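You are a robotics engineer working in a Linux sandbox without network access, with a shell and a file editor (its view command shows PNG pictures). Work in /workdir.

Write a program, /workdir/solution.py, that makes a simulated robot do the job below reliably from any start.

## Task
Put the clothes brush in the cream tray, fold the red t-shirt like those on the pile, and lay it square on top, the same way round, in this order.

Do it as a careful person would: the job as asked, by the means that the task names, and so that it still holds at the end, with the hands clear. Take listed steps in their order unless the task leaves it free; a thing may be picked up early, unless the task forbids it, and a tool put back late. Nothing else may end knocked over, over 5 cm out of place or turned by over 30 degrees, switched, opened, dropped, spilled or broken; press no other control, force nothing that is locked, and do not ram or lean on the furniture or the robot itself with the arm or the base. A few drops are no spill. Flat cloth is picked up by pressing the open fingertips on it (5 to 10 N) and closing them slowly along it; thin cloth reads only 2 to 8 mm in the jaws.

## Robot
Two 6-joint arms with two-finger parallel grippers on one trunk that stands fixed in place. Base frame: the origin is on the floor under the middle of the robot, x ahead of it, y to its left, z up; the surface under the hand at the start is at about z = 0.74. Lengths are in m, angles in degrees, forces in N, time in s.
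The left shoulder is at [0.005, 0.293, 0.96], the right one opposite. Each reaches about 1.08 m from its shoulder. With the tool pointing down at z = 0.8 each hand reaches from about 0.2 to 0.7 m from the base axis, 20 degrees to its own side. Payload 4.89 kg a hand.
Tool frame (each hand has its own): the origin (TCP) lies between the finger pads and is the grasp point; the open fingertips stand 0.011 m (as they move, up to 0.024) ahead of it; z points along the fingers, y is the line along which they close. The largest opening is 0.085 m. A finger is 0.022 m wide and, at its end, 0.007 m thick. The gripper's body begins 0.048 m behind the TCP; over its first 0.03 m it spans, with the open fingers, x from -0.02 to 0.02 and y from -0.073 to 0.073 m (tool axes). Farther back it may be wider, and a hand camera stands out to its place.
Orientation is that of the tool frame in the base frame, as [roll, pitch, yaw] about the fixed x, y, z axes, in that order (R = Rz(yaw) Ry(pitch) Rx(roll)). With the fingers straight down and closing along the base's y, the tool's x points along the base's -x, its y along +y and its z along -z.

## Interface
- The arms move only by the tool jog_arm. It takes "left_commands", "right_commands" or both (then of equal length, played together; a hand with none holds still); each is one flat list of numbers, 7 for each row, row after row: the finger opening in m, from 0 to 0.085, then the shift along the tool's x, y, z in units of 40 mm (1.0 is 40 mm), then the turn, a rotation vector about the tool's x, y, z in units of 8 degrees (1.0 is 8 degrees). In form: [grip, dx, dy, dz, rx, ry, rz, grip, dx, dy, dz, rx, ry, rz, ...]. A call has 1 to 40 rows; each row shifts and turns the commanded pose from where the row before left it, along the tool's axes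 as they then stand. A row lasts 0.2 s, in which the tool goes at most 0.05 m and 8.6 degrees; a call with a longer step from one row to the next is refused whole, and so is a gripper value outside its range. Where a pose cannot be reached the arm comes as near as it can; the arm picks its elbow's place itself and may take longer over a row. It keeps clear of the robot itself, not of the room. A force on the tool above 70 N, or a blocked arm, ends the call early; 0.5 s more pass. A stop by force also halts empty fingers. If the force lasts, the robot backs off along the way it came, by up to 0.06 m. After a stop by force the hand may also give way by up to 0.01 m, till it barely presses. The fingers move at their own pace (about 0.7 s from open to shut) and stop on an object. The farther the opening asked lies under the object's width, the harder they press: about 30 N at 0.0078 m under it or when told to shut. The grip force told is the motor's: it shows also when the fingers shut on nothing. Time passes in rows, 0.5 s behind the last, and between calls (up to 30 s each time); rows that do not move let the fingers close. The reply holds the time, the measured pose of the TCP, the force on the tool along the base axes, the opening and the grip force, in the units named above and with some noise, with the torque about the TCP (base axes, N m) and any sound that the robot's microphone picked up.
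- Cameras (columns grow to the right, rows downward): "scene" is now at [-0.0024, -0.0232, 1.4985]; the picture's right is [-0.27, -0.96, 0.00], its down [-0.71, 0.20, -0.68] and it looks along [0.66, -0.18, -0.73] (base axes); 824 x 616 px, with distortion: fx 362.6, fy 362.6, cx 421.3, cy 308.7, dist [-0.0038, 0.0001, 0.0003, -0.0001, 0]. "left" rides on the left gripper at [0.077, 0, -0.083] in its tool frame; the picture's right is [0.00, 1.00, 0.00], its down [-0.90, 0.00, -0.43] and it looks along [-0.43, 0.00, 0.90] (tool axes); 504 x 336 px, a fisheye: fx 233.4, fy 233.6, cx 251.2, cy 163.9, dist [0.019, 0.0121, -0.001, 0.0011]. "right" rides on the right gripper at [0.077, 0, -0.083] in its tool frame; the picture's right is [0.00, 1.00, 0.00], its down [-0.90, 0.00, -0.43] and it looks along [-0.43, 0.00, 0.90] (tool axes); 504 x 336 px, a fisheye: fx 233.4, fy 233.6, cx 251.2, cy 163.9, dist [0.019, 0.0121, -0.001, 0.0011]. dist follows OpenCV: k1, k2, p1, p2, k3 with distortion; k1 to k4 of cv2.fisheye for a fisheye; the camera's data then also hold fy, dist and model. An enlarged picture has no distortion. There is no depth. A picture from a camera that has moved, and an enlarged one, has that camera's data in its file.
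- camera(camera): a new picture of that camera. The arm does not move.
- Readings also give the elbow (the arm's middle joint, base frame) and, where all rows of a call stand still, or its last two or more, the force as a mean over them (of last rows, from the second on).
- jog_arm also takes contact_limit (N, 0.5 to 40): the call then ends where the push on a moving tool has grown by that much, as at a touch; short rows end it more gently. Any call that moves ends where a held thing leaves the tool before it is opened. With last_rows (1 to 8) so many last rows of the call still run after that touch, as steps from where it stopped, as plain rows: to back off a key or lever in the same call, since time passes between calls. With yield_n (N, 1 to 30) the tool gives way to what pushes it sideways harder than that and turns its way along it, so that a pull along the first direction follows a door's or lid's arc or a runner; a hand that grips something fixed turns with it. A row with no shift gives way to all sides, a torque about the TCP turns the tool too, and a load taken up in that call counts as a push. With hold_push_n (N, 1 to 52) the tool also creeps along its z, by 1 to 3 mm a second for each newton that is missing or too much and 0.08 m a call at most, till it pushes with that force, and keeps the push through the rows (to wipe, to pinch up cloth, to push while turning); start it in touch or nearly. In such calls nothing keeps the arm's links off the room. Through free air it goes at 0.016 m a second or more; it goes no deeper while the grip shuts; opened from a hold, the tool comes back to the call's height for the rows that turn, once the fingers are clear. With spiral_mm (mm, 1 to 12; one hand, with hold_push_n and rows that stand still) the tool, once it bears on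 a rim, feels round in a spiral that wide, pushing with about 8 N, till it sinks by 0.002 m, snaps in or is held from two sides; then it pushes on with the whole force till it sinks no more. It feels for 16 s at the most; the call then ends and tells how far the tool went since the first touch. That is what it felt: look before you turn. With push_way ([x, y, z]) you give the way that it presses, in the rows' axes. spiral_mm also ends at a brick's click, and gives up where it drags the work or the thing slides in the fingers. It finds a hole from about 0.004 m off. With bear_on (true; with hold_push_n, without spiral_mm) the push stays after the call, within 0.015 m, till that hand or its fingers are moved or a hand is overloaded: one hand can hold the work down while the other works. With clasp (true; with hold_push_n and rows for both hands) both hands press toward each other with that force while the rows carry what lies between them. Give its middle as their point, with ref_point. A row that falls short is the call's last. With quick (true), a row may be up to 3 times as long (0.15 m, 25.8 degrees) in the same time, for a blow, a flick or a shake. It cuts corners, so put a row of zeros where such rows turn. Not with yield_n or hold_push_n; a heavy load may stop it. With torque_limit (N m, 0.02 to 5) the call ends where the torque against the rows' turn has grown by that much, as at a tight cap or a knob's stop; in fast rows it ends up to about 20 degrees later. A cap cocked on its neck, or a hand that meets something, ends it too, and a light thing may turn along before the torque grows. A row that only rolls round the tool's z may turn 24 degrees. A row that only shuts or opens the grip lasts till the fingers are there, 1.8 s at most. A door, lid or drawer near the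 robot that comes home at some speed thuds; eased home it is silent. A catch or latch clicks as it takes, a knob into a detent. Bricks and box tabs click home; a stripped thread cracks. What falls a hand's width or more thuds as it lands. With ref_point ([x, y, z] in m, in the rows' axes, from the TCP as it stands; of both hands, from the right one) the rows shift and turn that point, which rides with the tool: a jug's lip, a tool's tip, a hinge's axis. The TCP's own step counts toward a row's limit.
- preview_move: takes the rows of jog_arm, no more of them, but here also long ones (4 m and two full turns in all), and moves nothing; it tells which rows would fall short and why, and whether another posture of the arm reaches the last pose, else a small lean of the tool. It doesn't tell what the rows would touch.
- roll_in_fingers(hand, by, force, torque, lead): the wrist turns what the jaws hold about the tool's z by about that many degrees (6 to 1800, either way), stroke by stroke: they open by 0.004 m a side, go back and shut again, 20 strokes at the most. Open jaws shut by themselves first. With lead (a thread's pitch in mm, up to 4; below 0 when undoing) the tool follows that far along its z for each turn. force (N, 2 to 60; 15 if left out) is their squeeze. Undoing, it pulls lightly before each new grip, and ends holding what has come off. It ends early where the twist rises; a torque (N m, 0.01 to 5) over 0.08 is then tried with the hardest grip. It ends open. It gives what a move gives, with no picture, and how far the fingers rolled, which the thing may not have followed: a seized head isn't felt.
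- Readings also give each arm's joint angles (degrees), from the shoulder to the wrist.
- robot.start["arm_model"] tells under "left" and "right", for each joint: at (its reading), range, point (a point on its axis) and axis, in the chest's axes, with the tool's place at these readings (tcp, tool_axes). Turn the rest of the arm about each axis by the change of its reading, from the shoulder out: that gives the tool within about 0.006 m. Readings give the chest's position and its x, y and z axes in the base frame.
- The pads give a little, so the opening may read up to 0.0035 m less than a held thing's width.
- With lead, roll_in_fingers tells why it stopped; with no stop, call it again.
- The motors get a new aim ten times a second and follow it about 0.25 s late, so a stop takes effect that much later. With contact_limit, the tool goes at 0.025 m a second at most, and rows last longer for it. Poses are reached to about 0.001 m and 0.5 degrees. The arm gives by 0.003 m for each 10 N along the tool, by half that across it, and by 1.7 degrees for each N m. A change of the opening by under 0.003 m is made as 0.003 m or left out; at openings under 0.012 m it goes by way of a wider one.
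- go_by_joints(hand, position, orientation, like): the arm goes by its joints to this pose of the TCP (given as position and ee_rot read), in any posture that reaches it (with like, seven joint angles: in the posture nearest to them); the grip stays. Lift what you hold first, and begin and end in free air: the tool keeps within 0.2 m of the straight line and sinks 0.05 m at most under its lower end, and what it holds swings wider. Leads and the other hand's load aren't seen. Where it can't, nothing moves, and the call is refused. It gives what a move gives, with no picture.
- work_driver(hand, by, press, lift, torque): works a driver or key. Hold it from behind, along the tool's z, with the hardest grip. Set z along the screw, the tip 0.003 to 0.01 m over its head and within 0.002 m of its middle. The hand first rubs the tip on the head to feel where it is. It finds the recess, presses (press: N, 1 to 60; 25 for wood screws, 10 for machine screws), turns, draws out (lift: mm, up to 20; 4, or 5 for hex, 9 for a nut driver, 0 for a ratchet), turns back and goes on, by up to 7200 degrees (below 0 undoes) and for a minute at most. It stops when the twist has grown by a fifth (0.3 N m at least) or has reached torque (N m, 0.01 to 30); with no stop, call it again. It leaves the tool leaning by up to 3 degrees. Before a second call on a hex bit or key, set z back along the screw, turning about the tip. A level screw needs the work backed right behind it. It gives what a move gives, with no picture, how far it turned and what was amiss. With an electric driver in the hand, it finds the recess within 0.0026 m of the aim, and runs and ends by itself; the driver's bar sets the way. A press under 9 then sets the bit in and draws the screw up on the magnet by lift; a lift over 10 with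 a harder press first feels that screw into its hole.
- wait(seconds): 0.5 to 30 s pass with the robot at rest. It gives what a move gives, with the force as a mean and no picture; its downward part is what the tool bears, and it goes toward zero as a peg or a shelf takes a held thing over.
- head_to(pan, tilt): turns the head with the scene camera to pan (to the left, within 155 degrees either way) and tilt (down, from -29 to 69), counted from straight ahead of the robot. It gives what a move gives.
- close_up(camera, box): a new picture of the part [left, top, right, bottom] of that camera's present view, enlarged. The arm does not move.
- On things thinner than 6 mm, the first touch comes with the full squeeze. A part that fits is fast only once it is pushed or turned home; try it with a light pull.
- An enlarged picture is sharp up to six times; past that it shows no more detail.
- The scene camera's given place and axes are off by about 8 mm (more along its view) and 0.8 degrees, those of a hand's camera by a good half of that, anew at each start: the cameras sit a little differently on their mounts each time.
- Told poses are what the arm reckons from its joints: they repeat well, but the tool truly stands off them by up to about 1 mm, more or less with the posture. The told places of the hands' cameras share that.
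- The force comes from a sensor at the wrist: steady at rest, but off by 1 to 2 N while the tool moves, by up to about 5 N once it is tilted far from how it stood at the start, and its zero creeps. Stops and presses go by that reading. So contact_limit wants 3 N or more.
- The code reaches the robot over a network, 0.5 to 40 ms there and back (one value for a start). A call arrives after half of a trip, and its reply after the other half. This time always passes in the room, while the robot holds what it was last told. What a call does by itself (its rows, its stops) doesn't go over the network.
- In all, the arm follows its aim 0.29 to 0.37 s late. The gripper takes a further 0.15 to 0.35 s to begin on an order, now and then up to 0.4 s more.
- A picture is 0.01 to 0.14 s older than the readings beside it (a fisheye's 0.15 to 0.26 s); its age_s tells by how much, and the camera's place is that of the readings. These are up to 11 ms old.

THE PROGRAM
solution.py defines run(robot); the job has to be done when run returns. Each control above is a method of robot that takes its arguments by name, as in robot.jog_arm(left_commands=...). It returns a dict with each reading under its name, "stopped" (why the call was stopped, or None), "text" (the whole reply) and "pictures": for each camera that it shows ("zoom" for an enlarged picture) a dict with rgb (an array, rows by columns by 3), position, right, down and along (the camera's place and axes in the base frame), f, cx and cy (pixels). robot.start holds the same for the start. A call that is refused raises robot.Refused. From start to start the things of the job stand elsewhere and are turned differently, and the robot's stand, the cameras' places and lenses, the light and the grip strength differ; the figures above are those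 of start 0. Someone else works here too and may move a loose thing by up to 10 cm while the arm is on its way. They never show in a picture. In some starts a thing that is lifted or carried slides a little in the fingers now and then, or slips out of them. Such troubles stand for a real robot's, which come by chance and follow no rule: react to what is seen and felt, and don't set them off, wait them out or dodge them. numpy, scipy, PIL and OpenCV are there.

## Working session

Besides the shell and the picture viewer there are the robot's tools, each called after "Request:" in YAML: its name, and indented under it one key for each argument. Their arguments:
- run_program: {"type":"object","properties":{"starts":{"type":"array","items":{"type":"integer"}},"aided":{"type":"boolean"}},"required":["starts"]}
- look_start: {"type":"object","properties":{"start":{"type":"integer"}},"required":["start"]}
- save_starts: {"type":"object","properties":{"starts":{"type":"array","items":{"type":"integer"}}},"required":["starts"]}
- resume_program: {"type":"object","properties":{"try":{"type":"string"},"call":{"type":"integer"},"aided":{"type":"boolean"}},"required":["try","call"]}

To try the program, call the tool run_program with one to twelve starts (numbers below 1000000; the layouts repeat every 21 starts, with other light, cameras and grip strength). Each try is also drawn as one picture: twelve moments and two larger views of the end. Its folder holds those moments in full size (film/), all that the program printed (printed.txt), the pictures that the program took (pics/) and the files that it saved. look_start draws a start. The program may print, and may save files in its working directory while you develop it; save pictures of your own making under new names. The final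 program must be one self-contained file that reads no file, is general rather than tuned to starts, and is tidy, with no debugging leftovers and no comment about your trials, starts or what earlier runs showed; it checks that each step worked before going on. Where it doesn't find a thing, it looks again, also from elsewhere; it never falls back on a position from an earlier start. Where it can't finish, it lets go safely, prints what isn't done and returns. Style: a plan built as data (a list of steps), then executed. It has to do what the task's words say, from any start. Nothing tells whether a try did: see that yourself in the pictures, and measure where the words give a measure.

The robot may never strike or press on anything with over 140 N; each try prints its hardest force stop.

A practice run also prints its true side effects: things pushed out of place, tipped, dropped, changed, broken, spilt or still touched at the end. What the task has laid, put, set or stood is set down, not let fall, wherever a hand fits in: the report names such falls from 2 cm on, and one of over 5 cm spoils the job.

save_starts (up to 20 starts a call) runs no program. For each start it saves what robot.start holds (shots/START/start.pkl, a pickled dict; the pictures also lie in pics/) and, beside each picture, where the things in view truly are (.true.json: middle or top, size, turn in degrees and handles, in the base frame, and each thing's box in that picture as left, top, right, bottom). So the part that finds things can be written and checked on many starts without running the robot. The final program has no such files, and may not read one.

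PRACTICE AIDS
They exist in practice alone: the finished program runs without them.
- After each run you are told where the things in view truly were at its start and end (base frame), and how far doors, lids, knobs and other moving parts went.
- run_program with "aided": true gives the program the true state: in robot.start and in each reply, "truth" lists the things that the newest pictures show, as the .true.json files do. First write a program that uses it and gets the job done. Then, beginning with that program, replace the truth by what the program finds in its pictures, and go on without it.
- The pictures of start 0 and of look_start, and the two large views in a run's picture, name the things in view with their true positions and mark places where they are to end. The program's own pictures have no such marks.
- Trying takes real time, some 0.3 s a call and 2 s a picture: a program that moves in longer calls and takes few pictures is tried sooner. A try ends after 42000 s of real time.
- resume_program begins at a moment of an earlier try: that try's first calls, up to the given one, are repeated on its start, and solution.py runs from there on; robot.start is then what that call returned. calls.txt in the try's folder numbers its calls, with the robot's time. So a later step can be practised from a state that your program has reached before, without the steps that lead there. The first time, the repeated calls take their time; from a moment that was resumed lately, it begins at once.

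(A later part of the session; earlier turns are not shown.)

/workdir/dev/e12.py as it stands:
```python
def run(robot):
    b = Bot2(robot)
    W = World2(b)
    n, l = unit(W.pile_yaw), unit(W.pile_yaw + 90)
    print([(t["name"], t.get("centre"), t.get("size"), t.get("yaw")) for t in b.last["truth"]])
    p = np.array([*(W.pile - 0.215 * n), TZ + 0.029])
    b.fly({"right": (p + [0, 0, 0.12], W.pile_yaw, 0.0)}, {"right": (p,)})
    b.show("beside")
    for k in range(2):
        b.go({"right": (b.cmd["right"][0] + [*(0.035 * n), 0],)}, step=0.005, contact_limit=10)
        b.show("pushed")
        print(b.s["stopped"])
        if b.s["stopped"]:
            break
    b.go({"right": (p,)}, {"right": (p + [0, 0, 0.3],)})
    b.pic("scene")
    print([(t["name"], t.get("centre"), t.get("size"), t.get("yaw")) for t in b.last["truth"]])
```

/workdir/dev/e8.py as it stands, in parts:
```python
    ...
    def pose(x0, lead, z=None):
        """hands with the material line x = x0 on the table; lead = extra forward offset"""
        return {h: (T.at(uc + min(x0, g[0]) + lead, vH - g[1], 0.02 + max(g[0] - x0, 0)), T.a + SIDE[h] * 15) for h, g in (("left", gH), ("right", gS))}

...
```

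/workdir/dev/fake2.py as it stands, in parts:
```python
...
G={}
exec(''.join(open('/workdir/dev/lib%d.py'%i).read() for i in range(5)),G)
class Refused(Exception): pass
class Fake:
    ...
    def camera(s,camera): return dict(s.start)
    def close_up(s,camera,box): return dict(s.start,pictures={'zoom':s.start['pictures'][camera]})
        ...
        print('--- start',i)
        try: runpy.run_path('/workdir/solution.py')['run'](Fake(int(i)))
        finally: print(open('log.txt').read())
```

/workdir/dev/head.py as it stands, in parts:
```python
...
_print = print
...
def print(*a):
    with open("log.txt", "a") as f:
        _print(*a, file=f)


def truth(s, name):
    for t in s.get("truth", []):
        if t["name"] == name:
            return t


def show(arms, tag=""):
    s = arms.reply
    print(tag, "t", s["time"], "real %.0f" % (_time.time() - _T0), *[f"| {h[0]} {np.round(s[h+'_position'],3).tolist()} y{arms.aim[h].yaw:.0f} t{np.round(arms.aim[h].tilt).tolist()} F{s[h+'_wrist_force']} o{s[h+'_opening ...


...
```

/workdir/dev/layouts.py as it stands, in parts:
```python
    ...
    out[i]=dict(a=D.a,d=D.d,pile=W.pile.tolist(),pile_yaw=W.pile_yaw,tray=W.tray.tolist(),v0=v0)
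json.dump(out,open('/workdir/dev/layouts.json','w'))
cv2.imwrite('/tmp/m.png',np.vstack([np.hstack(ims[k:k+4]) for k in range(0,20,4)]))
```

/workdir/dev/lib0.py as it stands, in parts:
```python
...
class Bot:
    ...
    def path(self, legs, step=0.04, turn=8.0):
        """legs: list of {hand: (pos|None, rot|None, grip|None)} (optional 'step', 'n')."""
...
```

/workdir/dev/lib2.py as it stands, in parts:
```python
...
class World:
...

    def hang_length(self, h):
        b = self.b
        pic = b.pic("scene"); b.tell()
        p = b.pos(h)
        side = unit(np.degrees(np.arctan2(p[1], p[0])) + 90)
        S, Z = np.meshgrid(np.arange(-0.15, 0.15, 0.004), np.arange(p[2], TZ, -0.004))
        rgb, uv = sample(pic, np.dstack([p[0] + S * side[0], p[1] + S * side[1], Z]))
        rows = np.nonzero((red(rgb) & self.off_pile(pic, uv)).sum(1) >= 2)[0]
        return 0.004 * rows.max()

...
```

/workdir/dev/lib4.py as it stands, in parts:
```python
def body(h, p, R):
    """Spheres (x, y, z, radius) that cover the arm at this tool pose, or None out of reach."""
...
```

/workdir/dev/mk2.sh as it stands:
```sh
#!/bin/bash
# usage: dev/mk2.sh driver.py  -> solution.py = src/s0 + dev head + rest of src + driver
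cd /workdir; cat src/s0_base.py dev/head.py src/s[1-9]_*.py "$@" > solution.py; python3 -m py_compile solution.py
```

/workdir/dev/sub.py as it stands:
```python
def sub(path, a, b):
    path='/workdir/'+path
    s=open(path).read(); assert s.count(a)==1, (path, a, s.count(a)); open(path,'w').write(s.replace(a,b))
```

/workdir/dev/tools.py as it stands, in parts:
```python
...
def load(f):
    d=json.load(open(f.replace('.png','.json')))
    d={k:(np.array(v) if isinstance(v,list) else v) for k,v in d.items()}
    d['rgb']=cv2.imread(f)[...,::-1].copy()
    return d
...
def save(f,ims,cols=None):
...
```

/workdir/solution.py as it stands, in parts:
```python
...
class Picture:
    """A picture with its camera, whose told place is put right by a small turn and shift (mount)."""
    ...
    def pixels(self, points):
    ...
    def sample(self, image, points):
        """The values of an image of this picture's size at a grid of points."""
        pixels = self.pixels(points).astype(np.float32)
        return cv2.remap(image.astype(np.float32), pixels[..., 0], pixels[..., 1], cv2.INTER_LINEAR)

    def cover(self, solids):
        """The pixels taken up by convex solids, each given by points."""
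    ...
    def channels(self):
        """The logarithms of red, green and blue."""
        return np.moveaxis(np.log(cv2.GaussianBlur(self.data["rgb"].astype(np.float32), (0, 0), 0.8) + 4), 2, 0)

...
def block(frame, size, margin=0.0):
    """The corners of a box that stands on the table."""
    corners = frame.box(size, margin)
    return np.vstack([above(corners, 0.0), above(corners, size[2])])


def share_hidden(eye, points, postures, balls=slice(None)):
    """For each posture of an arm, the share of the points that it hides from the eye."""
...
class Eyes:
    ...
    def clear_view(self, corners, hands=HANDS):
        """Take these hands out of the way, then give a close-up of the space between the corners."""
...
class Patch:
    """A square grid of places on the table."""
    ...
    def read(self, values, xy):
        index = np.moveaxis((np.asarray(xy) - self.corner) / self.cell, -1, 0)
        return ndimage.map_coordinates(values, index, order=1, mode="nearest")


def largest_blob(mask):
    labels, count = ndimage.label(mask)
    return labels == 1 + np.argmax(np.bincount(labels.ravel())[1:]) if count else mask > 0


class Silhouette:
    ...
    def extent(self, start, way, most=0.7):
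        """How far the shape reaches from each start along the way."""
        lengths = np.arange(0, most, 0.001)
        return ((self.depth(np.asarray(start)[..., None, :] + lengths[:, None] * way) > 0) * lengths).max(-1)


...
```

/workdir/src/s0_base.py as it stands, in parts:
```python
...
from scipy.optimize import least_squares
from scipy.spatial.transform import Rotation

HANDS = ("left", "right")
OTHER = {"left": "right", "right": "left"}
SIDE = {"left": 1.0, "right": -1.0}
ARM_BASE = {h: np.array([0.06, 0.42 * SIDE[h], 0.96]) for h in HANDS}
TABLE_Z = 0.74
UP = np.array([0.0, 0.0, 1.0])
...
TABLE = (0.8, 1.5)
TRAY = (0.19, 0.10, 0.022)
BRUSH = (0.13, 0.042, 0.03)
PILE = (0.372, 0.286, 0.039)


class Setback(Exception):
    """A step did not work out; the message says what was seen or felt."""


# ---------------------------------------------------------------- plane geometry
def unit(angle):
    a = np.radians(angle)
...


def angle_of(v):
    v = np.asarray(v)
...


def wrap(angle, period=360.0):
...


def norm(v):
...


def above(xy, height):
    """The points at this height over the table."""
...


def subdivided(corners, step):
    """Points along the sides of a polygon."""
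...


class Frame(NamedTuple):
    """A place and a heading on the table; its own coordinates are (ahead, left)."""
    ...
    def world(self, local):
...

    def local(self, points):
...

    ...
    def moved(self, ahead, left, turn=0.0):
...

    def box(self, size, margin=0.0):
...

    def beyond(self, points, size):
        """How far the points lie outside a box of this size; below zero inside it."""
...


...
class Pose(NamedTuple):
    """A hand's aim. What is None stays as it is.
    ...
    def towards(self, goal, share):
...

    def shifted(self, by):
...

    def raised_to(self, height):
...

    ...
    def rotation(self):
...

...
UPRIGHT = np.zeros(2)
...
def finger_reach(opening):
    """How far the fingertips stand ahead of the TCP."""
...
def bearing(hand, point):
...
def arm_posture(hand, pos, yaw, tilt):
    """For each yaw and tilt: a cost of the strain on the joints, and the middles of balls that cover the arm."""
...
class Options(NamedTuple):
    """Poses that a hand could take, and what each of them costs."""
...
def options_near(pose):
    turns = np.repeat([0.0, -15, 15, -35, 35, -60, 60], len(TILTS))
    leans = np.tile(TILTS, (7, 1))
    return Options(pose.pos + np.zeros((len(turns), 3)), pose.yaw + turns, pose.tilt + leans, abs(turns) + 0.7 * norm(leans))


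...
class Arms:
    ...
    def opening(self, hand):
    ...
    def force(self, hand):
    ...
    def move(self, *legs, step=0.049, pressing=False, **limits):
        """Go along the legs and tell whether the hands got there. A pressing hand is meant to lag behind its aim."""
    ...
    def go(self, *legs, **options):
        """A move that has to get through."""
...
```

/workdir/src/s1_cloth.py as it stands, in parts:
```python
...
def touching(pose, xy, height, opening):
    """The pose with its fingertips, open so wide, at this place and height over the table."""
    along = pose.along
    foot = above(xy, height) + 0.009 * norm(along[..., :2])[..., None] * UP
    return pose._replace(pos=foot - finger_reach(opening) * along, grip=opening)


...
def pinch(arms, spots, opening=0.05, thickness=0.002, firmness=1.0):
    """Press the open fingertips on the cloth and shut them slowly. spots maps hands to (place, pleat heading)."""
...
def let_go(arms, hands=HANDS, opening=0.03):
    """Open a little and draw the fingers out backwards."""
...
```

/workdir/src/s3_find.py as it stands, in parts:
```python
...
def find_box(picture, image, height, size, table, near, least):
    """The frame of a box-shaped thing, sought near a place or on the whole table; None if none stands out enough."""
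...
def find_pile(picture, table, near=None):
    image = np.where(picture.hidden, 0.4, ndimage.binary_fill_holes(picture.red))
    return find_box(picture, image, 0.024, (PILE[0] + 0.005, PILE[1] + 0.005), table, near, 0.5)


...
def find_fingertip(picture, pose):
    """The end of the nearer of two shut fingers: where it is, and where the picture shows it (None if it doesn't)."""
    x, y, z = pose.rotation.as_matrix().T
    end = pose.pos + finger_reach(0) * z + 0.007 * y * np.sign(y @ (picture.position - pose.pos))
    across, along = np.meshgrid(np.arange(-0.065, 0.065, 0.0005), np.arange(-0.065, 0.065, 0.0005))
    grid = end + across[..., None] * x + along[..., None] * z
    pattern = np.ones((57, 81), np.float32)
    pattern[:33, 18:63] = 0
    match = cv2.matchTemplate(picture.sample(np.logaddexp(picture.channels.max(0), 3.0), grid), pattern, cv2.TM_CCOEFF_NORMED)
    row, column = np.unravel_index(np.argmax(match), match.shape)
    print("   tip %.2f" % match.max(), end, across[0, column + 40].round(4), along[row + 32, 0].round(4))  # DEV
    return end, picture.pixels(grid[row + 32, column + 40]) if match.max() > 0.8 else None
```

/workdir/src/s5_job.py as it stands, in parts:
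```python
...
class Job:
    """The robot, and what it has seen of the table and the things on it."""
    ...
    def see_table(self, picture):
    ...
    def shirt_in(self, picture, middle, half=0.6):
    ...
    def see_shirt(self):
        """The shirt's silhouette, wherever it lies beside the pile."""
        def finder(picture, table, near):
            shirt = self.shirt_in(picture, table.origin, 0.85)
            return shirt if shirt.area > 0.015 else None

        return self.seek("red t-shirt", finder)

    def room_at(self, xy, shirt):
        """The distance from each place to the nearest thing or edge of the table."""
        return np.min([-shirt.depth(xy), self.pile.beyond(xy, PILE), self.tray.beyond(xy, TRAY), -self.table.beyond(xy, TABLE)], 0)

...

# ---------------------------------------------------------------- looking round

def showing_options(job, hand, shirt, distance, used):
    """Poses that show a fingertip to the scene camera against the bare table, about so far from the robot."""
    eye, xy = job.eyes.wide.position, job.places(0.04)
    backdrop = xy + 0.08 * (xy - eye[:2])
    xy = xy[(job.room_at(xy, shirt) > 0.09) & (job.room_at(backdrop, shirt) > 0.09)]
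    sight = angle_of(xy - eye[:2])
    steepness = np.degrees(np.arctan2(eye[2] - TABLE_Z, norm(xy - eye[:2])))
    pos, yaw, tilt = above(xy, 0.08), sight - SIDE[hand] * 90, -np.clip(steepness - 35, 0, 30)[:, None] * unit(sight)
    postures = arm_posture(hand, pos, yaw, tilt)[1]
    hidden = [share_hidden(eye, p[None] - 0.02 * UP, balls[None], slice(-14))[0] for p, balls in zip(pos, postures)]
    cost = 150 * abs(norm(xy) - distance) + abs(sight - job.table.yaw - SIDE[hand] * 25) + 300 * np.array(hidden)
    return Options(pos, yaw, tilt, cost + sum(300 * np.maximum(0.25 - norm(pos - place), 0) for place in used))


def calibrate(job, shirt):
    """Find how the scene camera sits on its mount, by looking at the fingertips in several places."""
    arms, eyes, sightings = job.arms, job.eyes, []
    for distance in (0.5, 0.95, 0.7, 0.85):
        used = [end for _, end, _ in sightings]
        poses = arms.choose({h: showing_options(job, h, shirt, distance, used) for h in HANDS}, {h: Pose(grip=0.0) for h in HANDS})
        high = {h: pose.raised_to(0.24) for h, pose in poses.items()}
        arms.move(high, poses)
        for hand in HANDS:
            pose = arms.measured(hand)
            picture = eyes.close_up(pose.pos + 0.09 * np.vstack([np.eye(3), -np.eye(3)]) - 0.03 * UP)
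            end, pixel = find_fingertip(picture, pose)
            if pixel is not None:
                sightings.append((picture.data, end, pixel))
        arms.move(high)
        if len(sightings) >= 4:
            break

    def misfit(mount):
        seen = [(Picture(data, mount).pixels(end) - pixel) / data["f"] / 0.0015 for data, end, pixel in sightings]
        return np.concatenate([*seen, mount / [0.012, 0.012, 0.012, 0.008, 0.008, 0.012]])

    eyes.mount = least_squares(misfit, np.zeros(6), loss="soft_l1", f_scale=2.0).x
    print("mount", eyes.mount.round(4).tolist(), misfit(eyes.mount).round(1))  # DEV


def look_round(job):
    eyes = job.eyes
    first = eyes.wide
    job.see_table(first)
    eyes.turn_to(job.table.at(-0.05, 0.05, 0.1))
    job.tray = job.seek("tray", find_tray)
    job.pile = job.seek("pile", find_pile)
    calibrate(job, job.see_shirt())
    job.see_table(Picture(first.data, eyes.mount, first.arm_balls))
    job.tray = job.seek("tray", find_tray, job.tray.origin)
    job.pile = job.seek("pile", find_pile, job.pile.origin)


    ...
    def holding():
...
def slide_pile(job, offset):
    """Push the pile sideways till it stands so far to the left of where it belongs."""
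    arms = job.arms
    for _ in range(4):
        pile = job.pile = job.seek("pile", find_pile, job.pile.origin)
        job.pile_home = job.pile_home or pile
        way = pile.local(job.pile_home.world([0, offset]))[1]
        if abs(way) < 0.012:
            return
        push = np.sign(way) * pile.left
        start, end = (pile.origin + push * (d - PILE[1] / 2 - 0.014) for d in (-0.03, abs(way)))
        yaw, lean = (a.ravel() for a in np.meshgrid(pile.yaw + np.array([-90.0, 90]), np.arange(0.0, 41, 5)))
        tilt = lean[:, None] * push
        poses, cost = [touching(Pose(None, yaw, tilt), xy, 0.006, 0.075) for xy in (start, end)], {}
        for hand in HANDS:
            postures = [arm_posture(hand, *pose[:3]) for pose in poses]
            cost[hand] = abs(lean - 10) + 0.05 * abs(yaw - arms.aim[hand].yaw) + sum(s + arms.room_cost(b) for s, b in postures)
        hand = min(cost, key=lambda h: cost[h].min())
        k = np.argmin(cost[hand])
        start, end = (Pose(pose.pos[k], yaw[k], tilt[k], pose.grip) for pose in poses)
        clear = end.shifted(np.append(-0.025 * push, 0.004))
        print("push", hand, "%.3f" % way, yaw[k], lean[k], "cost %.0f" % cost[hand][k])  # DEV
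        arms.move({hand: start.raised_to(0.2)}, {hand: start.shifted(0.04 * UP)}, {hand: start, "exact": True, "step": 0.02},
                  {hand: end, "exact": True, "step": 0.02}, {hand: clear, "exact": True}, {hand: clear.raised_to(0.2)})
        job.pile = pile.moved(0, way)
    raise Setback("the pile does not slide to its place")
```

```bash
cd /workdir && cat > /tmp/p1.py <<'EOF'
import sys; sys.path.insert(0,'/workdir/dev')
from sub import sub
p='src/s0_base.py'
sub(p,'''    return Options(pose.pos + np.zeros((len(turns), 3)), pose.yaw + turns, pose.tilt + leans, abs(turns) + 0.7 * norm(leans))''',
'''    cost = 1.5 * abs(turns) + 0.5 * norm(leans) + 0.4 * abs(leans @ unit(pose.yaw))
    return Options(pose.pos + np.zeros((len(turns), 3)), pose.yaw + turns, pose.tilt + leans, cost)''')
sub(p,'''PILE = (0.372, 0.286, 0.039)
''','''PILE = (0.372, 0.286, 0.039)

# The flat t-shirt as (from the hem, to the side): hem corner, armpit, cuff ends, shoulder, collar tip, back of the neck.
HALF_SHIRT = np.array([(0, 0.243), (0.43, 0.243), (0.415, 0.285), (0.543, 0.366), (0.648, 0.205), (0.693, 0.075), (0.675, 0)])
SHIRT = np.vstack([HALF_SHIRT, HALF_SHIRT[-2::-1] * [1, -1]])
SLEEVE_SPOTS = np.array([(0.595, 0.25), (0.595, -0.25)])
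''')
p='src/s1_cloth.py'
sub(p,'''    along = pose.along
    foot = above(xy, height) + 0.009 * norm(along[..., :2])[..., None] * UP
    return pose._replace(pos=foot - finger_reach(opening) * along, grip=opening)
''','''    slopes = abs(pose.rotation.as_matrix()[..., 2, :2])
    foot = above(xy, height) + (slopes @ [0.009, opening / 2])[..., None] * UP
    return pose._replace(pos=foot - finger_reach(opening) * pose.along, grip=opening)
''')
sub(p,'''    """The pose with its fingertips, open so wide, at this place and height over the table."""''','''    """The pose with its fingertips, open so wide, round this place and the lower one at this height over the table."""''')
open('/workdir/'+p,'a').write('''

def has_cloth(arms, hand):
    return arms.opening(hand) > 0.0012


def carry(arms, *legs, **options):
    """A move with cloth in the hands that has to get through and keep the cloth."""
    arrived = arms.move(*legs, **options)
    for hand in arms.holding:
        if not has_cloth(arms, hand):
            raise Setback(f"the {hand} hand has lost the shirt")
    if not arrived:
        raise Setback(f"a move with the shirt was cut short ({arms.reply['stopped'] or 'out of reach'})")


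class Hold:
    """Cloth between both hands. Its frame lies midway between them, with the left hand on its left."""

    def __init__(self, arms):
        left, right = (arms.aim[h].pos[:2] for h in HANDS)
        self.arms, self.width = arms, norm(left - right)
        self.frame = Frame((left + right) / 2, wrap(angle_of(left - right) - 90))
        self.yaw = {h: arms.aim[h].yaw - self.frame.yaw for h in HANDS}
        self.tilt = {h: self.frame.local(self.frame.origin + arms.aim[h].tilt) for h in HANDS}

    def straighten_hands(self):
        self.yaw, self.tilt = {h: 0.0 for h in HANDS}, {h: UPRIGHT for h in HANDS}

    def at(self, frame, ahead, height, lean=0.0):
        """The leg that brings the hands level across the frame, the fingertips leaning ahead."""
        tilts = {h: frame.world(self.tilt[h] + [lean, 0]) - frame.origin for h in HANDS}
        return {h: Pose(frame.at(ahead, SIDE[h] * self.width / 2, height), frame.yaw + self.yaw[h], tilts[h]) for h in HANDS}

    def tension(self):
        across = self.arms.aim["left"].pos - self.arms.aim["right"].pos
        return (self.arms.force("right") - self.arms.force("left")) @ across / norm(across) / 2

    def tauten(self, most):
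        """Draw the hands apart till the cloth between them is taut."""
        arms, across = self.arms, np.append(Hold(self.arms).frame.left, 0)
        arms.move(dict({h: arms.aim[h].shifted(SIDE[h] * (most - self.width) / 2 * across) for h in HANDS}, exact=True), step=0.02, contact_limit=3)
        self.width = Hold(arms).width - 0.012
        print("taut %.3f" % Hold(arms).width, "T %.1f" % self.tension(), arms.reply["time"])  # DEV
''')
open('/workdir/src/s4_shirt.py','w').write('''

# ---------------------------------------------------------------- measuring the shirt

def hang_length(picture, top, blind):
    """How far the cloth hangs down below this point."""
    side = np.append(unit(angle_of(top - picture.position) + 90), 0)
    across, down = np.meshgrid(np.arange(-0.25, 0.25, 0.004), np.arange(0, top[2] - TABLE_Z + 0.04, 0.004))
    cloth = largest_blob(picture.sample(picture.red & ~blind, top + across[..., None] * side - down[..., None] * UP) > 0.5)
    if cloth.sum() < 300:
        raise Setback("no shirt is seen to hang from the hand")
    return down[cloth].max()


def inside_edge(shirt, xy, inset):
    """The nearest place so far inside the outline, and the heading into the cloth there."""
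    places = shirt.patch.xy[abs(shirt.depths - inset) < 0.002]
    if not len(places):
        raise Setback("the shirt is not where it was laid")
    spot = places[np.argmin(norm(places - xy))]
    ring = unit(np.arange(0, 360, 20))
    return spot, angle_of(shirt.depth(spot + 0.025 * ring) @ ring)


def find_tip(shirt, root, allowed=None):
    """Where to pinch the end of the cloth that lies farthest from the root, and the heading into the cloth."""
    points = shirt.points if allowed is None else shirt.points[allowed]
    if len(points) < 50:
        raise Setback("the shirt's end is not seen on the table")
    tip = points[np.argmax(norm(points - root))]
    heading = angle_of(shirt.points[norm(shirt.points - tip) < 0.05].mean(0) - tip)
    return tip + 0.028 * unit(heading), heading


def find_sleeves(shirt, line, width):
    """Where to pinch the sleeves of a shirt that hung between two hands and was laid down behind their line.

    It lies doubled along that line, so its outline tells which two points were held.
    """
    across = np.linspace(-0.45, 0.45, 28) * width
    seen = shirt.extent(line.world([(0, s) for s in across]), -line.ahead)
    outline = subdivided(SHIRT, 0.012)
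    inward = [0.38, 0] - outline[::2]
    holds = outline[::2] + 0.025 * inward / norm(inward)[:, None]
    best = None
    for left, right in holds[np.argwhere(abs(norm(holds[:, None] - holds) + 0.03 - min(width, 0.78)) < 0.07)]:
        fold, scale = Frame((left + right) / 2, angle_of(left - right) - 90), [1, width / norm(left - right)]
        depth, along = (fold.local(outline) * scale).T
        flaps = np.where(abs(along - across[:, None]) < 0.009, depth, 0)
        error = seen - abs(flaps).max(1)
        misfit = abs(error - np.median(error)).mean() + 0.15 * abs(np.median(error)) + 0.1 * abs(norm(left - right) - width)
        if best is None or misfit < best[0]:
            best = misfit, fold.local(SLEEVE_SPOTS) * scale, flaps, np.median(error), left, right
    if best is None or best[0] > 0.05:
        raise Setback("the shirt does not lie open enough to tell its sleeves")
    print("   fit %.3f shift %.3f" % (best[0], best[3]), best[4], best[5], best[1].tolist(), "seen", seen[::3])  # DEV
    spots, flaps, shift = best[1:4]
    found = {}
    for hand, (depth, along) in zip(HANDS, spots[np.argsort(-spots[:, 1])]):
        other_flap = np.interp(along, across, (-np.sign(depth) * flaps).max(1))
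        if abs(along) < width / 2 - 0.13 and abs(depth) < other_flap + 0.02:
            raise Setback("a sleeve lies under other cloth")
        found[hand] = inside_edge(shirt, line.world([-abs(depth) - shift, along]), 0.022)
    return found


def square_up(shirt, frame, stations):
    """The frame at the middle of the cloth's near edge, and the cloth's reach to either side at these distances from it."""
    across = np.linspace(-0.18, 0.18, 19)
    for _ in range(4):
        sides = np.array([shirt.extent(frame.world([(s, 0) for s in stations]), SIDE[h] * frame.left, 0.45) for h in HANDS])
        frame = frame.moved(0, np.median(sides[0] - sides[1]) / 2)
        edge = 0.2 - shirt.extent(frame.world([(0.2, s) for s in across]), -frame.ahead, 0.4)
        slope, offset = siegelslopes(edge, across)
        frame = frame.moved(offset, 0, -np.degrees(np.arctan(slope)))
    print("   squared", frame, "edge", (edge - offset - slope * across)[::2], "sides", sides.tolist())  # DEV
    if abs(edge - offset - slope * across).mean() > 0.012:
        raise Setback("the shirt's near edge is not straight")
    return frame, sides


def find_print(picture, shirt, height=0.005):
    """The places at which the pale lettering shows on the cloth."""
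    green = picture.sample(picture.channels[1], above(shirt.patch.xy, height))
    inside = shirt.depths > 0.03
    return shirt.patch.xy[inside & (green > np.median(green[shirt.mask]) + 0.9)] if inside.any() else np.zeros((0, 2))
''')
sub('src/s0_base.py','''from scipy.spatial.transform import Rotation
''','''from scipy.spatial.transform import Rotation
from scipy.stats import siegelslopes
''')
p='src/s3_find.py'
sub(p,'''    return find_box(picture, image, 0.024, (PILE[0] + 0.005, PILE[1] + 0.005), table, near, 0.5)''',
'''    body = find_box(picture, image, 0.024, (PILE[0] + 0.005, PILE[1] + 0.005), table, near, 0.5)
    # The sloping shoulders leave the far corners empty, which draws the best box back.
    return body and body.moved(0.01, 0)''')
sub(p,'''    return end, picture.pixels(grid[row + 32, column + 40]) if match.max() > 0.8 else None''','''    face_on = abs(y @ (end - picture.position)) > 0.7 * norm(end - picture.position)
    return end, picture.pixels(grid[row + 32, column + 40]) if face_on and match.max() > 0.78 else None''')
p='src/s5_job.py'
s=open('/workdir/'+p).read()
a=s.index("def showing_options"); b=s.index("def calibrate")
s=s[:a]+'''def showing_options(job, hand, shirt, distance, used):
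    """Poses that show a fingertip to the scene camera against the bare table, about so far from the robot."""
    eye, backdrop = job.eyes.wide.position, job.places(0.05)
    backdrop = above(backdrop[job.room_at(backdrop, shirt) > 0.09], 0.0)
    low, high = (backdrop + (eye - backdrop) * height / (eye[2] - TABLE_Z) for height in (0.08, 0.2))
    pos = np.vstack([low[job.room_at(low[:, :2], shirt) > 0.09], high])
    sight = angle_of(pos - eye)
    steepness = np.degrees(np.arctan2(eye[2] - pos[:, 2], norm((pos - eye)[:, :2])))
    tilt = -np.clip(steepness - 35, 0, 30)[:, None] * unit(sight)
    yaw = bearing(hand, pos) + wrap(sight + 90 - bearing(hand, pos), 180)
    postures = arm_posture(hand, pos, yaw, tilt)[1]
    hidden = [share_hidden(eye, p[None] - 0.02 * UP, balls[None], slice(-14))[0] for p, balls in zip(pos, postures)]
    cost = 150 * abs(norm(pos[:, :2]) - distance) + abs(sight - job.table.yaw - SIDE[hand] * 25) + 300 * np.array(hidden)
    return Options(pos, yaw, tilt, cost + 200 * (pos[:, 2] - TABLE_Z) + sum(300 * np.maximum(0.25 - norm(pos - p), 0) for p in used))


def fit_mount(sightings):
    """The camera's turn and shift that best explain where the fingertips showed; a sighting at odds with the rest is left out."""
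    def misfit(mount):
        seen = [(Picture(data, mount).pixels(end) - pixel) / data["f"] / 0.0015 for data, end, pixel in sightings]
        return np.concatenate([*seen, mount / [0.012, 0.012, 0.012, 0.008, 0.008, 0.012]])

    fit = least_squares(misfit, np.zeros(6))
    if fit.cost < 12:
        return fit.cost, fit.x, sightings
    fewer = (fit_mount(sightings[:k] + sightings[k + 1:]) for k in range(len(sightings)))
    return min(fewer, key=lambda result: result[0] - 12 * len(result[2]))


'''+s[b:]
a=s.index("        if len(sightings) >= 4:"); b=s.index("def look_round")
s=s[:a]+'''        _, mount, sightings = fit_mount(sightings)
        if len(sightings) >= 4:
            break
    eyes.mount = mount
    print("mount", eyes.mount.round(4).tolist(), len(sightings), "%.1f" % _)  # DEV


'''+s[b:]
s=s.replace('''        yaw, lean = (a.ravel() for a in np.meshgrid(pile.yaw + np.array([-90.0, 90]), np.arange(0.0, 41, 5)))
        tilt = lean[:, None] * push
        poses, cost = [touching(Pose(None, yaw, tilt), xy, 0.006, 0.075) for xy in (start, end)], {}
''','''        yaw, lean, cant = (a.ravel() for a in np.meshgrid(pile.yaw + np.array([-90.0, 90]), np.arange(0.0, 41, 5), np.arange(-12.0, 21, 4)))
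        tilt = lean[:, None] * push + cant[:, None] * pile.ahead
        poses, cost = [touching(Pose(None, yaw, tilt), xy, 0.005, 0.07) for xy in (start, end)], {}
''').replace("abs(lean - 10) + 0.05","abs(lean - 30) + 3 * abs(cant) + 0.05").replace("PILE[1] / 2 - 0.014) for d in (-0.03,","PILE[1] / 2) for d in (-0.04,")
a=s.index("\n\n# ---------------------------------------------------------------- looking round")
s=s[:a]+'''
    def best_site(self, outline, stops, heading, turn, pile=None):
        """The frame in which a cloth of this outline lies clear, and each (hand, ahead, left, height) is in reach."""
        xy, outline, best = self.places(0.015), subdivided(np.asarray(outline, float), 0.04), (np.inf, None)
        patch = Patch(self.table.origin, 1.6, 0.005)
        costs = (3000 * np.maximum(0.03 - self.tray.beyond(patch.xy, TRAY), 0), 400 * np.maximum(0.04 - (pile or self.pile).beyond(patch.xy, PILE), 0),
                 1500 * np.maximum(0.03 + self.table.beyond(patch.xy, TABLE), 0))
        for yaw in heading + np.arange(-turn, turn + 1, 5):
            turned = Frame(np.zeros(2), yaw)
            cells = tuple(((xy[:, None] + turned.world(outline) - patch.corner) / patch.cell).round().astype(int).T)
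            cost = 0.3 * abs(yaw - heading) + sum(c[cells].max(0) for c in costs)
            for hand, ahead, left, height in stops:
                place = xy + turned.world([ahead, left])
                reach = norm(above(place, height) - ARM_BASE[hand])
                cost += 60 * np.maximum(reach - 0.8, 0) + 1500 * np.maximum(reach - 1.01, 0) + 1e4 * np.maximum(reach - 1.05, 0)
                cost += 300 * np.maximum(0.52 - norm(place), 0) + 600 * np.maximum(0.36 - norm(place - ARM_BASE[hand][:2]), 0)
            if cost.min() < best[0]:
                best = (cost.min(), Frame(xy[np.argmin(cost)], yaw))
        print("   site %.0f" % best[0], best[1])  # DEV
        return best[1]
'''+s[a:]
s=s.replace('''    def room_at(self''','''    def view_shirt(self, frame, size, hands=HANDS):
        """A clear picture of this part of the table, and the shirt's silhouette in it."""
        picture = self.eyes.clear_view(above(frame.box(size), 0.0), hands)
        return picture, self.shirt_in(picture, frame.origin, max(size) * 0.7)

    def room_at(self''')
open('/workdir/'+p,'w').write(s)
open('/workdir/src/s6_fold.py','w').write('''

# ---------------------------------------------------------------- the shirt

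HALF_LINE = 0.33
SIDE_SPOT = 0.218

# The hands' ways, as (ahead, height, lean), for laying the halved shirt, and for tucking its sides under on the pile.
HALVING_WAY = [(0.44, 0.42, 0), (0.28, 0.28, 10), (0.12, 0.14, 25), (0.02, 0.035, 38)]
TUCKING_WAY = [(0.2, 0.52, 0), (-0.01, 0.39, -20), (-0.14, 0.33, -30), (-0.12, 0.27, -30), (-0.05, 0.18, -30),
               (0.02, 0.10, -35), (0.08, 0.055, -45), (0.143, 0.036, -50)]


def laying_way(length):
    """The hands' way, as (ahead, height) from where the cloth's end is to lie, for laying it out away from the robot."""
    return [(-0.1, length + 0.04), (0.1, length - 0.06), (0.27, length - 0.22), (length, 0.04)]


def both_hands(width, way):
    return [(h, ahead, SIDE[h] * width / 2, height) for h in HANDS for ahead, height, *_ in way]


def take_up(job):
    """Get hold of the shirt with the right hand: by the top of its heap, else by a near corner."""
    arms, eye = job.arms, job.eyes.wide.position
    for height in (0.11, 0.07, 0, 0, 0):
        shirt = job.see_shirt()
        middle = shirt.points.mean(0)
        if height and shirt.area < 0.1:
            middle += (eye[:2] - middle) * 0.05 / (eye[2] - TABLE_Z)
            grab = Pose(above(middle, height), bearing("right", middle), UPRIGHT, 0.06)
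            arms.go({"right": grab.raised_to(0.22)}, {"right": grab}, {"right": Pose(grip=0.0), "exact": True})
        else:
            picture, shirt = job.view_shirt(Frame(middle, job.table.yaw), (0.8, 0.9))
            side = 1 if len(find_print(picture, shirt)) > 100 else -1
            pinch(arms, {"right": find_tip(shirt, middle + 0.5 * unit(job.table.yaw + 45 * side))})
        arms.holding = {"right"}
        arms.move({"right": arms.aim["right"].raised_to(0.3)})
        if has_cloth(arms, "right"):
            return
        let_go(arms, ["right"], 0.06)
    raise Setback("the hand does not get hold of the shirt")


def catch_lowest_end(job, hand):
    """Let the shirt hang from this hand, trail its lowest end on the table and pinch that with the other."""
    arms, other = job.arms, OTHER[hand]
    site = job.best_site([(-0.07, 0.1), (0.28, 0.1), (0.28, -0.1), (-0.07, -0.1)],
                         [(hand, -0.06, 0, 0.84), (hand, 0.28, 0, 0.6), (other, 0, 0, 0)], job.table.yaw + SIDE[hand] * 60, 40)
    top = Pose(site.at(-0.06, 0, 0.85), bearing(hand, site.origin), UPRIGHT)
    carry(arms, {hand: arms.aim[hand].towards(top, 0.3).raised_to(0.5)}, {hand: top})
    picture = job.eyes.clear_view(block(site.moved(-0.06, 0), (0.3, 0.3, 0.55)), [other])
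    length = min(hang_length(picture, top.pos, picture.cover([block(job.pile, PILE, 0.018)])), 0.81)
    carry(arms, {hand: top._replace(pos=site.at(-0.06, 0, length + 0.04))},
          {hand: top._replace(pos=site.at(0.28, 0, max(length - 0.19, 0.15))), "step": 0.04})
    tell(job, "hang %.3f" % length)  # DEV
    for _ in range(3):
        shirt = job.view_shirt(site.moved(0.03, 0), (0.36, 0.4), [other])[1]
        pinch(arms, {other: find_tip(shirt, site.world([0.4, 0]), site.local(shirt.points)[:, 0] < 0.17)}, thickness=0.003)
        arms.move({other: arms.aim[other].raised_to(0.08)})
        if has_cloth(arms, other):
            return length
        arms.holding.remove(other)
    raise Setback("the hand does not get hold of the shirt's end")


def hand_over(arms, hand):
    """This hand lets go, once the other has lifted its end."""
    giver, taker = arms.aim[hand], arms.aim[OTHER[hand]]
    apart = np.append(unit(angle_of(taker.pos - giver.pos)), 0)
    carry(arms, {hand: Pose(above(giver.pos, 0.4), tilt=UPRIGHT), OTHER[hand]: Pose(above(giver.pos + 0.33 * apart, 0.42), tilt=UPRIGHT)})
    let_go(arms, [hand], 0.07)


def lay_out(job, hold, site, length):
    """Lay the hanging cloth on the site, as far out as the hands reach, and let go. Gives the line at which it ends."""
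    way = laying_way(length)
    end = length
    while max(norm(pose.pos - ARM_BASE[h]) for h, pose in hold.at(site, end, 0.04).items()) > 1.04 and end > 0.3:
        end -= 0.01
    carry(job.arms, *(hold.at(site, *stop) for stop in way[:-1]), hold.at(site, end, min(0.05 + 0.5 * (length - end), 0.1)), step=0.045)
    hold.width -= 0.025
    job.arms.move(hold.at(site, end, 0.04))
    let_go(job.arms, opening=0.04)
    return site.moved(end, 0)


def open_out(job):
    """Pass the shirt from hand to hand by its lowest end till they hold opposite corners, and lay it out so."""
    arms, hand = job.arms, "right"
    take_up(job)
    for passes in range(1, 6):
        length = catch_lowest_end(job, hand)
        if passes >= job.passes and length > 0.62 or passes == 5:
            break
        hand_over(arms, hand)
        hand = OTHER[hand]
    site = job.best_site([(0.46, 0.39), (0.2, 0.33), (0, 0.15), (0, -0.15), (0.2, -0.28), (0.46, -0.39)],
                         both_hands(0.74, laying_way(0.46)[::3]), job.table.yaw / 2, 40)
    hold = Hold(arms)
    hold.straighten_hands()
    hold.width = min(length - 0.1, 0.6)
    carry(arms, hold.at(site, -0.05, 0.54))
    hold.tauten(0.85)
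    width = hold.width
    tell(job, "diag hold")  # DEV
    line = lay_out(job, hold, site, 0.46)
    shirt = job.view_shirt(site.moved(0.24, 0), (0.66, 0.95))[1]
    tell(job, "diag laid")  # DEV
    job.sleeves = find_sleeves(shirt, line, width)
    print("sleeves", job.sleeves)  # DEV


def lay_flat(job):
    """Hang the shirt by its sleeves and lay it flat, face up and with the hem toward the robot."""
    arms, length = job.arms, SLEEVE_SPOTS[0, 0] - 0.01
    site = job.best_site(np.clip(SHIRT, [0, -0.31], [0.56, 0.31]),
                         both_hands(0.5, [laying_way(length)[1], (0.49, 0.05)]) + both_hands(2 * SIDE_SPOT, [(HALF_LINE + 0.1, 0)]), job.table.yaw / 2, 40)
    pinch(arms, job.sleeves, thickness=0.003)
    hold = Hold(arms)
    lift = hold.at(hold.frame, 0, 0.2)
    hold.straighten_hands()
    hold.width = min(hold.width, 0.46)
    carry(arms, lift, hold.at(site, 0.1, 0.55), hold.at(site, -0.1, length + 0.07))
    hold.tauten(0.75)
    tell(job, "sleeve hold")  # DEV
    lay_out(job, hold, site, length)
    picture, shirt = job.view_shirt(site.moved(0.3, 0), (0.8, 0.8))
    tell(job, "flat laid")  # DEV
    job.shirt, sides = square_up(shirt, site, np.linspace(0.05, HALF_LINE, 6))
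    letters = job.shirt.local(find_print(picture, shirt))
    print("print", len(letters), len(letters) and np.percentile(letters, [1, 50, 99], axis=0).T.tolist())  # DEV
    if len(letters) < 40:
        raise Setback("the shirt lies face down")
    if not 0.42 < sides.sum(0)[-1] < 0.52:
        raise Setback("the shirt does not lie flat")
    job.half_widths = dict(zip(HANDS, sides[:, -1]))


def pile_offset(job):
    """How far the pile has to stand to the left of its place for the left hand to reach over it."""
    for offset in np.arange(0, 0.4, 0.01):
        if max(norm(job.pile_home.at(-0.155, left + offset, PILE[2] + height) - ARM_BASE["left"]) for left, height, _ in TUCKING_WAY) < 1.035:
            break
    return offset


def fold_in_half(job):
    """Lift the shirt by both sides at half its length, and lay it down with the chest on top."""
    arms, flat = job.arms, job.shirt
    job.pile_home = job.pile_home or job.pile
    site = job.best_site([(0, 0.24), (0.12, 0.3), (0.3, 0.3), (0.37, 0.08), (0.37, -0.08), (0.3, -0.29), (0.12, -0.29), (0, -0.24)],
                         both_hands(2 * SIDE_SPOT, HALVING_WAY[::3]) + [("left", 0.03, 0.143, 0), ("right", 0.33, 0.143, 0)],
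                         job.table.yaw / 2, 65, job.pile_home.moved(0, pile_offset(job)))
    pinch(arms, {h: (flat.world([HALF_LINE, SIDE[h] * (job.half_widths[h] - 0.022)]), flat.yaw + 90) for h in HANDS}, firmness=3)
    hold = Hold(arms)
    carry(arms, hold.at(hold.frame, 0, 0.15), hold.at(site, *HALVING_WAY[0]), step=0.04)
    tell(job, "half hold w %.3f T %.1f" % (hold.width, hold.tension()))  # DEV
    carry(arms, *(hold.at(site, *stop) for stop in HALVING_WAY[1:]), step=0.035)
    let_go(arms)
    job.shirt = site
    see_halved(job)


def see_halved(job):
    """Measure the halved shirt anew; gives its length from the fold to the collar."""
    picture, shirt = job.view_shirt(job.shirt.moved(0.18, 0), (0.55, 0.75))
    tell(job, "halved")  # DEV
    frame, sides = square_up(shirt, job.shirt, [0.025, 0.04, 0.055])
    letters = frame.local(find_print(picture, shirt))
    print("print", len(letters), len(letters) and np.percentile(letters, [1, 50, 99], axis=0).T.tolist())  # DEV
    if len(letters) < 100:
        raise Setback("the halved shirt does not show its print")
    job.shirt = frame = frame.moved(0, np.percentile(letters[:, 1], [2, 98]).mean())
    top = shirt.extent(frame.world([(0, s) for s in np.linspace(0.2, -0.2, 17)]), frame.ahead)
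    print("top", top)  # DEV
    return top[4:-4].max()


def draw_pile_near(job):
    slide_pile(job, pile_offset(job))


def fold_onto_pile(job):
    """Lift the halved shirt along its left fold line, and lay it on the pile so that both sides come to lie under it."""
    arms = job.arms
    length = see_halved(job)
    stations = {"left": 0.03, "right": min(length - 0.055, HALF_SHIRT[:, 0].max() - length - 0.02)}
    pinch(arms, {h: (job.shirt.world([stations[h], PILE[1] / 2]), job.shirt.yaw) for h in HANDS}, thickness=0.004, firmness=3)
    hold = Hold(arms)
    carry(arms, *(hold.at(hold.frame, *stop) for stop in [(0, 0.12), (-0.09, 0.3), (-0.2, 0.5), (-0.22, 0.59)]), step=0.04)
    tell(job, "side hold w %.3f T %.1f" % (hold.width, hold.tension()))  # DEV
    site = job.pile.moved(np.mean(list(stations.values())) - length / 2, 0, 90)
    legs = [hold.at(site, ahead, PILE[2] + height, lean) for ahead, height, lean in TUCKING_WAY]
    carry(arms, *legs[:3], step=0.03)
    tell(job, "turn", job.pile)  # DEV
    carry(arms, *legs[3:], step=0.025)
    tell(job, "laid", job.pile)  # DEV
    let_go(arms, opening=0.025)


def push_pile_back(job):
    slide_pile(job, 0.0)
''')
EOF
python3 /tmp/p1.py && cat >> dev/head.py <<'EOF'


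def tell(job, tag="", frame=None):
    t = truth(job.arms.robot.camera(camera="scene"), "red t-shirt")
    show(job.arms, tag)
    if t:
        P = np.array(t["own_corners"] + [t["neck"]])
        if frame is not None:
            P = np.c_[frame.local(P), P[:, 2] - TABLE_Z]
        print("     truth", P.round(3).tolist(), t["lies_open"], t["top_z"], frame.local(t["corners"]).round(3).tolist() if frame is not None else "")
EOF
cat > dev/e16.py <<'EOF'


def top_view(job):
    pile = job.pile
    job.arms.move({"right": job.arms.aim["right"].raised_to(0.25)}, {"right": Pose(pile.at(0.05, 0, 0.36), pile.yaw, -20 * pile.ahead, 0.085)})
    job.arms.robot.close_up(camera="right", box=[90, 0, 414, 270])
    job.eyes.clear_view(block(pile, PILE, 0.08))
    T = job.arms.robot.camera(camera="scene").get("truth", [])
    for t in T:
        if t["name"] == "folded red t-shirt" and t["centre"][2] > 0.76:
            pile = Frame(np.array(t["centre"][:2]), t["yaw"] + 90)
            print("true pile", pile, "mine", job.pile)
    tell(job, "end", pile)


def run(robot):
    job = Job(robot)
    job.passes = 2 + int(robot.start["left_position"][0] * 1e4) % 2
    print("passes", job.passes)
    try:
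        for step in (look_round, stow_brush, open_out, lay_flat, fold_in_half, draw_pile_near, fold_onto_pile, top_view, push_pile_back, top_view):
            print("==", step.__name__, job.arms.reply["time"])
            step(job)
    except Setback as e:
        print("SETBACK", e)
        _print("SETBACK", e)
        tell(job, "failed")
EOF
dev/mk2.sh dev/e16.py
cat > dev/sites.py <<'EOF'
"""Dry run of the cloth stages with ideal perception; draws the sites."""
import sys, os, json, runpy, numpy as np, cv2
sys.path.insert(0,'/workdir/dev'); os.chdir('/tmp')
import fake2
G={}; exec(open('/workdir/solution.py').read(),G)
globals().update({k:G[k] for k in ('Frame','unit','HANDS','PILE','TRAY','TABLE','SIDE')})
Ls=json.load(open('/workdir/dev/layouts.json')); ims=[]
for i in sys.argv[1:]:
    L=Ls[i]; open('log.txt','w').close()
    r=fake2.Fake(int(i)); job=G['Job'](r); job.passes=2
    job.see_table(job.eyes.wide)
    job.tray=Frame(np.array(L['tray'][:2]),L['a']); job.pile=job.pile_home=Frame(np.array(L['pile']),L['pile_yaw'])
    im=np.full((260,380,3),255,np.uint8)
    def draw(P,c):
        q=job.table.local(P); cv2.polylines(im,[np.int32(np.c_[190-q[:,1]*240,110-q[:,0]*240])],True,c,1,cv2.LINE_AA)
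    draw(job.table.box(TABLE),(0,0,0)); draw(job.tray.box(TRAY),(0,150,150)); draw(job.pile.box(PILE),(0,0,200))
    sites=[]; cols=[(200,200,200),(200,200,200),(0,180,0),(255,0,0),(200,0,200)]
    bs=job.best_site
    def best(outline,*a):
        s=bs(outline,*a); draw(s.world(outline),cols[len(sites)]); sites.append(s); return s
    job.best_site=best
    class S: points=np.zeros((1,2))
    G['tell']=lambda job,tag='',f=None: G['print']('--',tag,job.arms.reply['time'])
    G['hang_length']=lambda *a:[0.6,0.78][len(sites)-1]
    job.shirt_in=lambda *a:S
    def take(job):
        p=G['truth'](r.start,'red t-shirt')['centre']; job.arms.move({'right':G['Pose']([p[0],p[1],1.04],20.,np.zeros(2),0.)}); job.arms.holding={'right'}
    G['take_up']=take
    G['find_tip']=lambda *a:(sites[-1].origin,sites[-1].yaw)
    G['find_sleeves']=lambda s,line,w:{'left':(line.world([-.12,.35]),line.yaw-75),'right':(line.world([-.44,0]),line.yaw)}
    G['square_up']=lambda s,f,st:(f,np.full((2,len(st)),.24))
    G['find_print']=lambda *a:job.shirt.world(np.zeros((200,2)))
    S.extent=staticmethod(lambda *a:np.full(17,.363))
    def taut(self,most):
        self.width=0.74 if most>0.8 else 0.5
    G['Hold'].tauten=taut
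    job.seek=lambda *a:job.pile
    try:
        for st in ('open_out','lay_flat','fold_in_half','draw_pile_near','fold_onto_pile'): G[st](job)
        draw(job.pile.box(PILE),(0,100,255)); G['push_pile_back'](job)
    finally:
        T=open('log.txt').read().split('\n')
        out=[]; n={}
        for l in T:
            if '!!' in l: k=l.split()[1]; n[k]=n.get(k,0)+1
            elif l.startswith('--') or l.startswith('push') or 'site' in l:
                if n: out.append('!!'+str(n)); n={}
                out.append(' '.join(l.split()[:2]) if 'site' in l else l.split()[1] if l.startswith('--') else l)
        print(i,'t',round(r.t),'|'.join(out),n)
        open('log%s.txt'%i,'w').write('\n'.join(T))
    cv2.putText(im,i,(4,250),0,0.6,(0,0,0),1); ims.append(im[...,::-1])
import tools; tools.save('/tmp/m.png',ims,4)
EOF
time python3 dev/sites.py 8 0
```

```text
8 t 130 site 8|hang|site 7|hang|site 25|diag|diag|site 22|sleeve|flat|site 49|half|halved|push right 0.110 -86.5 30.0 cost 4|halved|side|turn|laid|push left -0.110 -86.5 30.0 cost 4 {}
0 t 137 site 2|hang|site 23|hang|site 30|diag|diag|site 22|sleeve|flat|site 47|half|halved|push right 0.390 -83.5 5.0 cost 29|halved|side|turn|laid|push right -0.390 -83.5 30.0 cost 4 {}
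real	0m5.941s
user	0m5.876s
sys	0m0.180s
```

```bash
cd /workdir && python3 dev/sites.py $(seq 0 19) | sed 's/|hang//g; s/|diag|diag//; s/|sleeve|flat//; s/|half|halved//; s/|halved|side|turn|laid//; s/site //g'
```

```text
0 t 137 2|23|30|22|47|push right 0.390 -83.5 5.0 cost 29|push right -0.390 -83.5 30.0 cost 4 {}
1 t 129 16|10|51|50|61|push right 0.100 -90.5 10.0 cost 24|push right -0.100 -90.5 30.0 cost 4 {}
2 t 109 10|2|23|17|36 {}
3 t 131 7|12|39|29|45|push right 0.120 82.5 30.0 cost 3|push right -0.120 82.5 30.0 cost 4 {}
4 t 131 11|14|40|50|83|push right 0.300 89.5 20.0 cost 18|push right -0.300 -90.5 10.0 cost 25 {}
5 t 109 11|1|23|14|41 {}
6 t 127 28|19|106|134|138|push right 0.060 82.5 30.0 cost 4|push right -0.060 82.5 30.0 cost 4 {}
7 t 164 14|282|!!{'reach': 1}|92|!!{'reach': 2, 'arms': 2}|diag|!!{'arms': 2}|diag|211|151|push right 0.340 45.5 30.0 cost 2|halved|!!{'reach': 13}|side|!!{'reach': 6}|turn|laid|push right -0.340 45.5 30.0 cost 4 {}
8 t 130 8|7|25|22|49|push right 0.110 -86.5 30.0 cost 4|push left -0.110 -86.5 30.0 cost 4 {}
9 t 127 10|7|17|32|75|push right 0.160 72.5 5.0 cost 28|push right -0.160 -107.5 10.0 cost 25 {}
10 t 130 16|11|58|43|89|push right 0.160 81.5 30.0 cost 4|push right -0.160 -98.5 0.0 cost 47 {}
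11 t 132 20|13|82|162|109|push right 0.240 -66.5 0.0 cost 79|push right -0.240 -66.5 30.0 cost 4 {}
12 t 122 35|1|76|26|64 {}
13 t 131 11|10|47|31|71|push right 0.130 74.5 30.0 cost 4|push right -0.130 -105.5 15.0 cost 20 {}
14 t 112 9|4|18|21|54 {}
15 t 132 9|5|34|18|54|push right 0.090 -84.5 30.0 cost 4|push right -0.090 95.5 30.0 cost 4 {}
16 t 132 10|11|60|32|65|push right 0.180 -87.5 30.0 cost 4|push right -0.180 92.5 30.0 cost 4 {}
17 t 111 53|8|57|90|61 {}
18 t 126 13|11|36|42|58|push right 0.160 -80.5 0.0 cost 34|push right -0.160 -80.5 30.0 cost 4 {}
19 t 127 8|4|18|6|46|push right 0.060 87.5 30.0 cost 3|push left -0.060 -92.5 30.0 cost 4 {}
```

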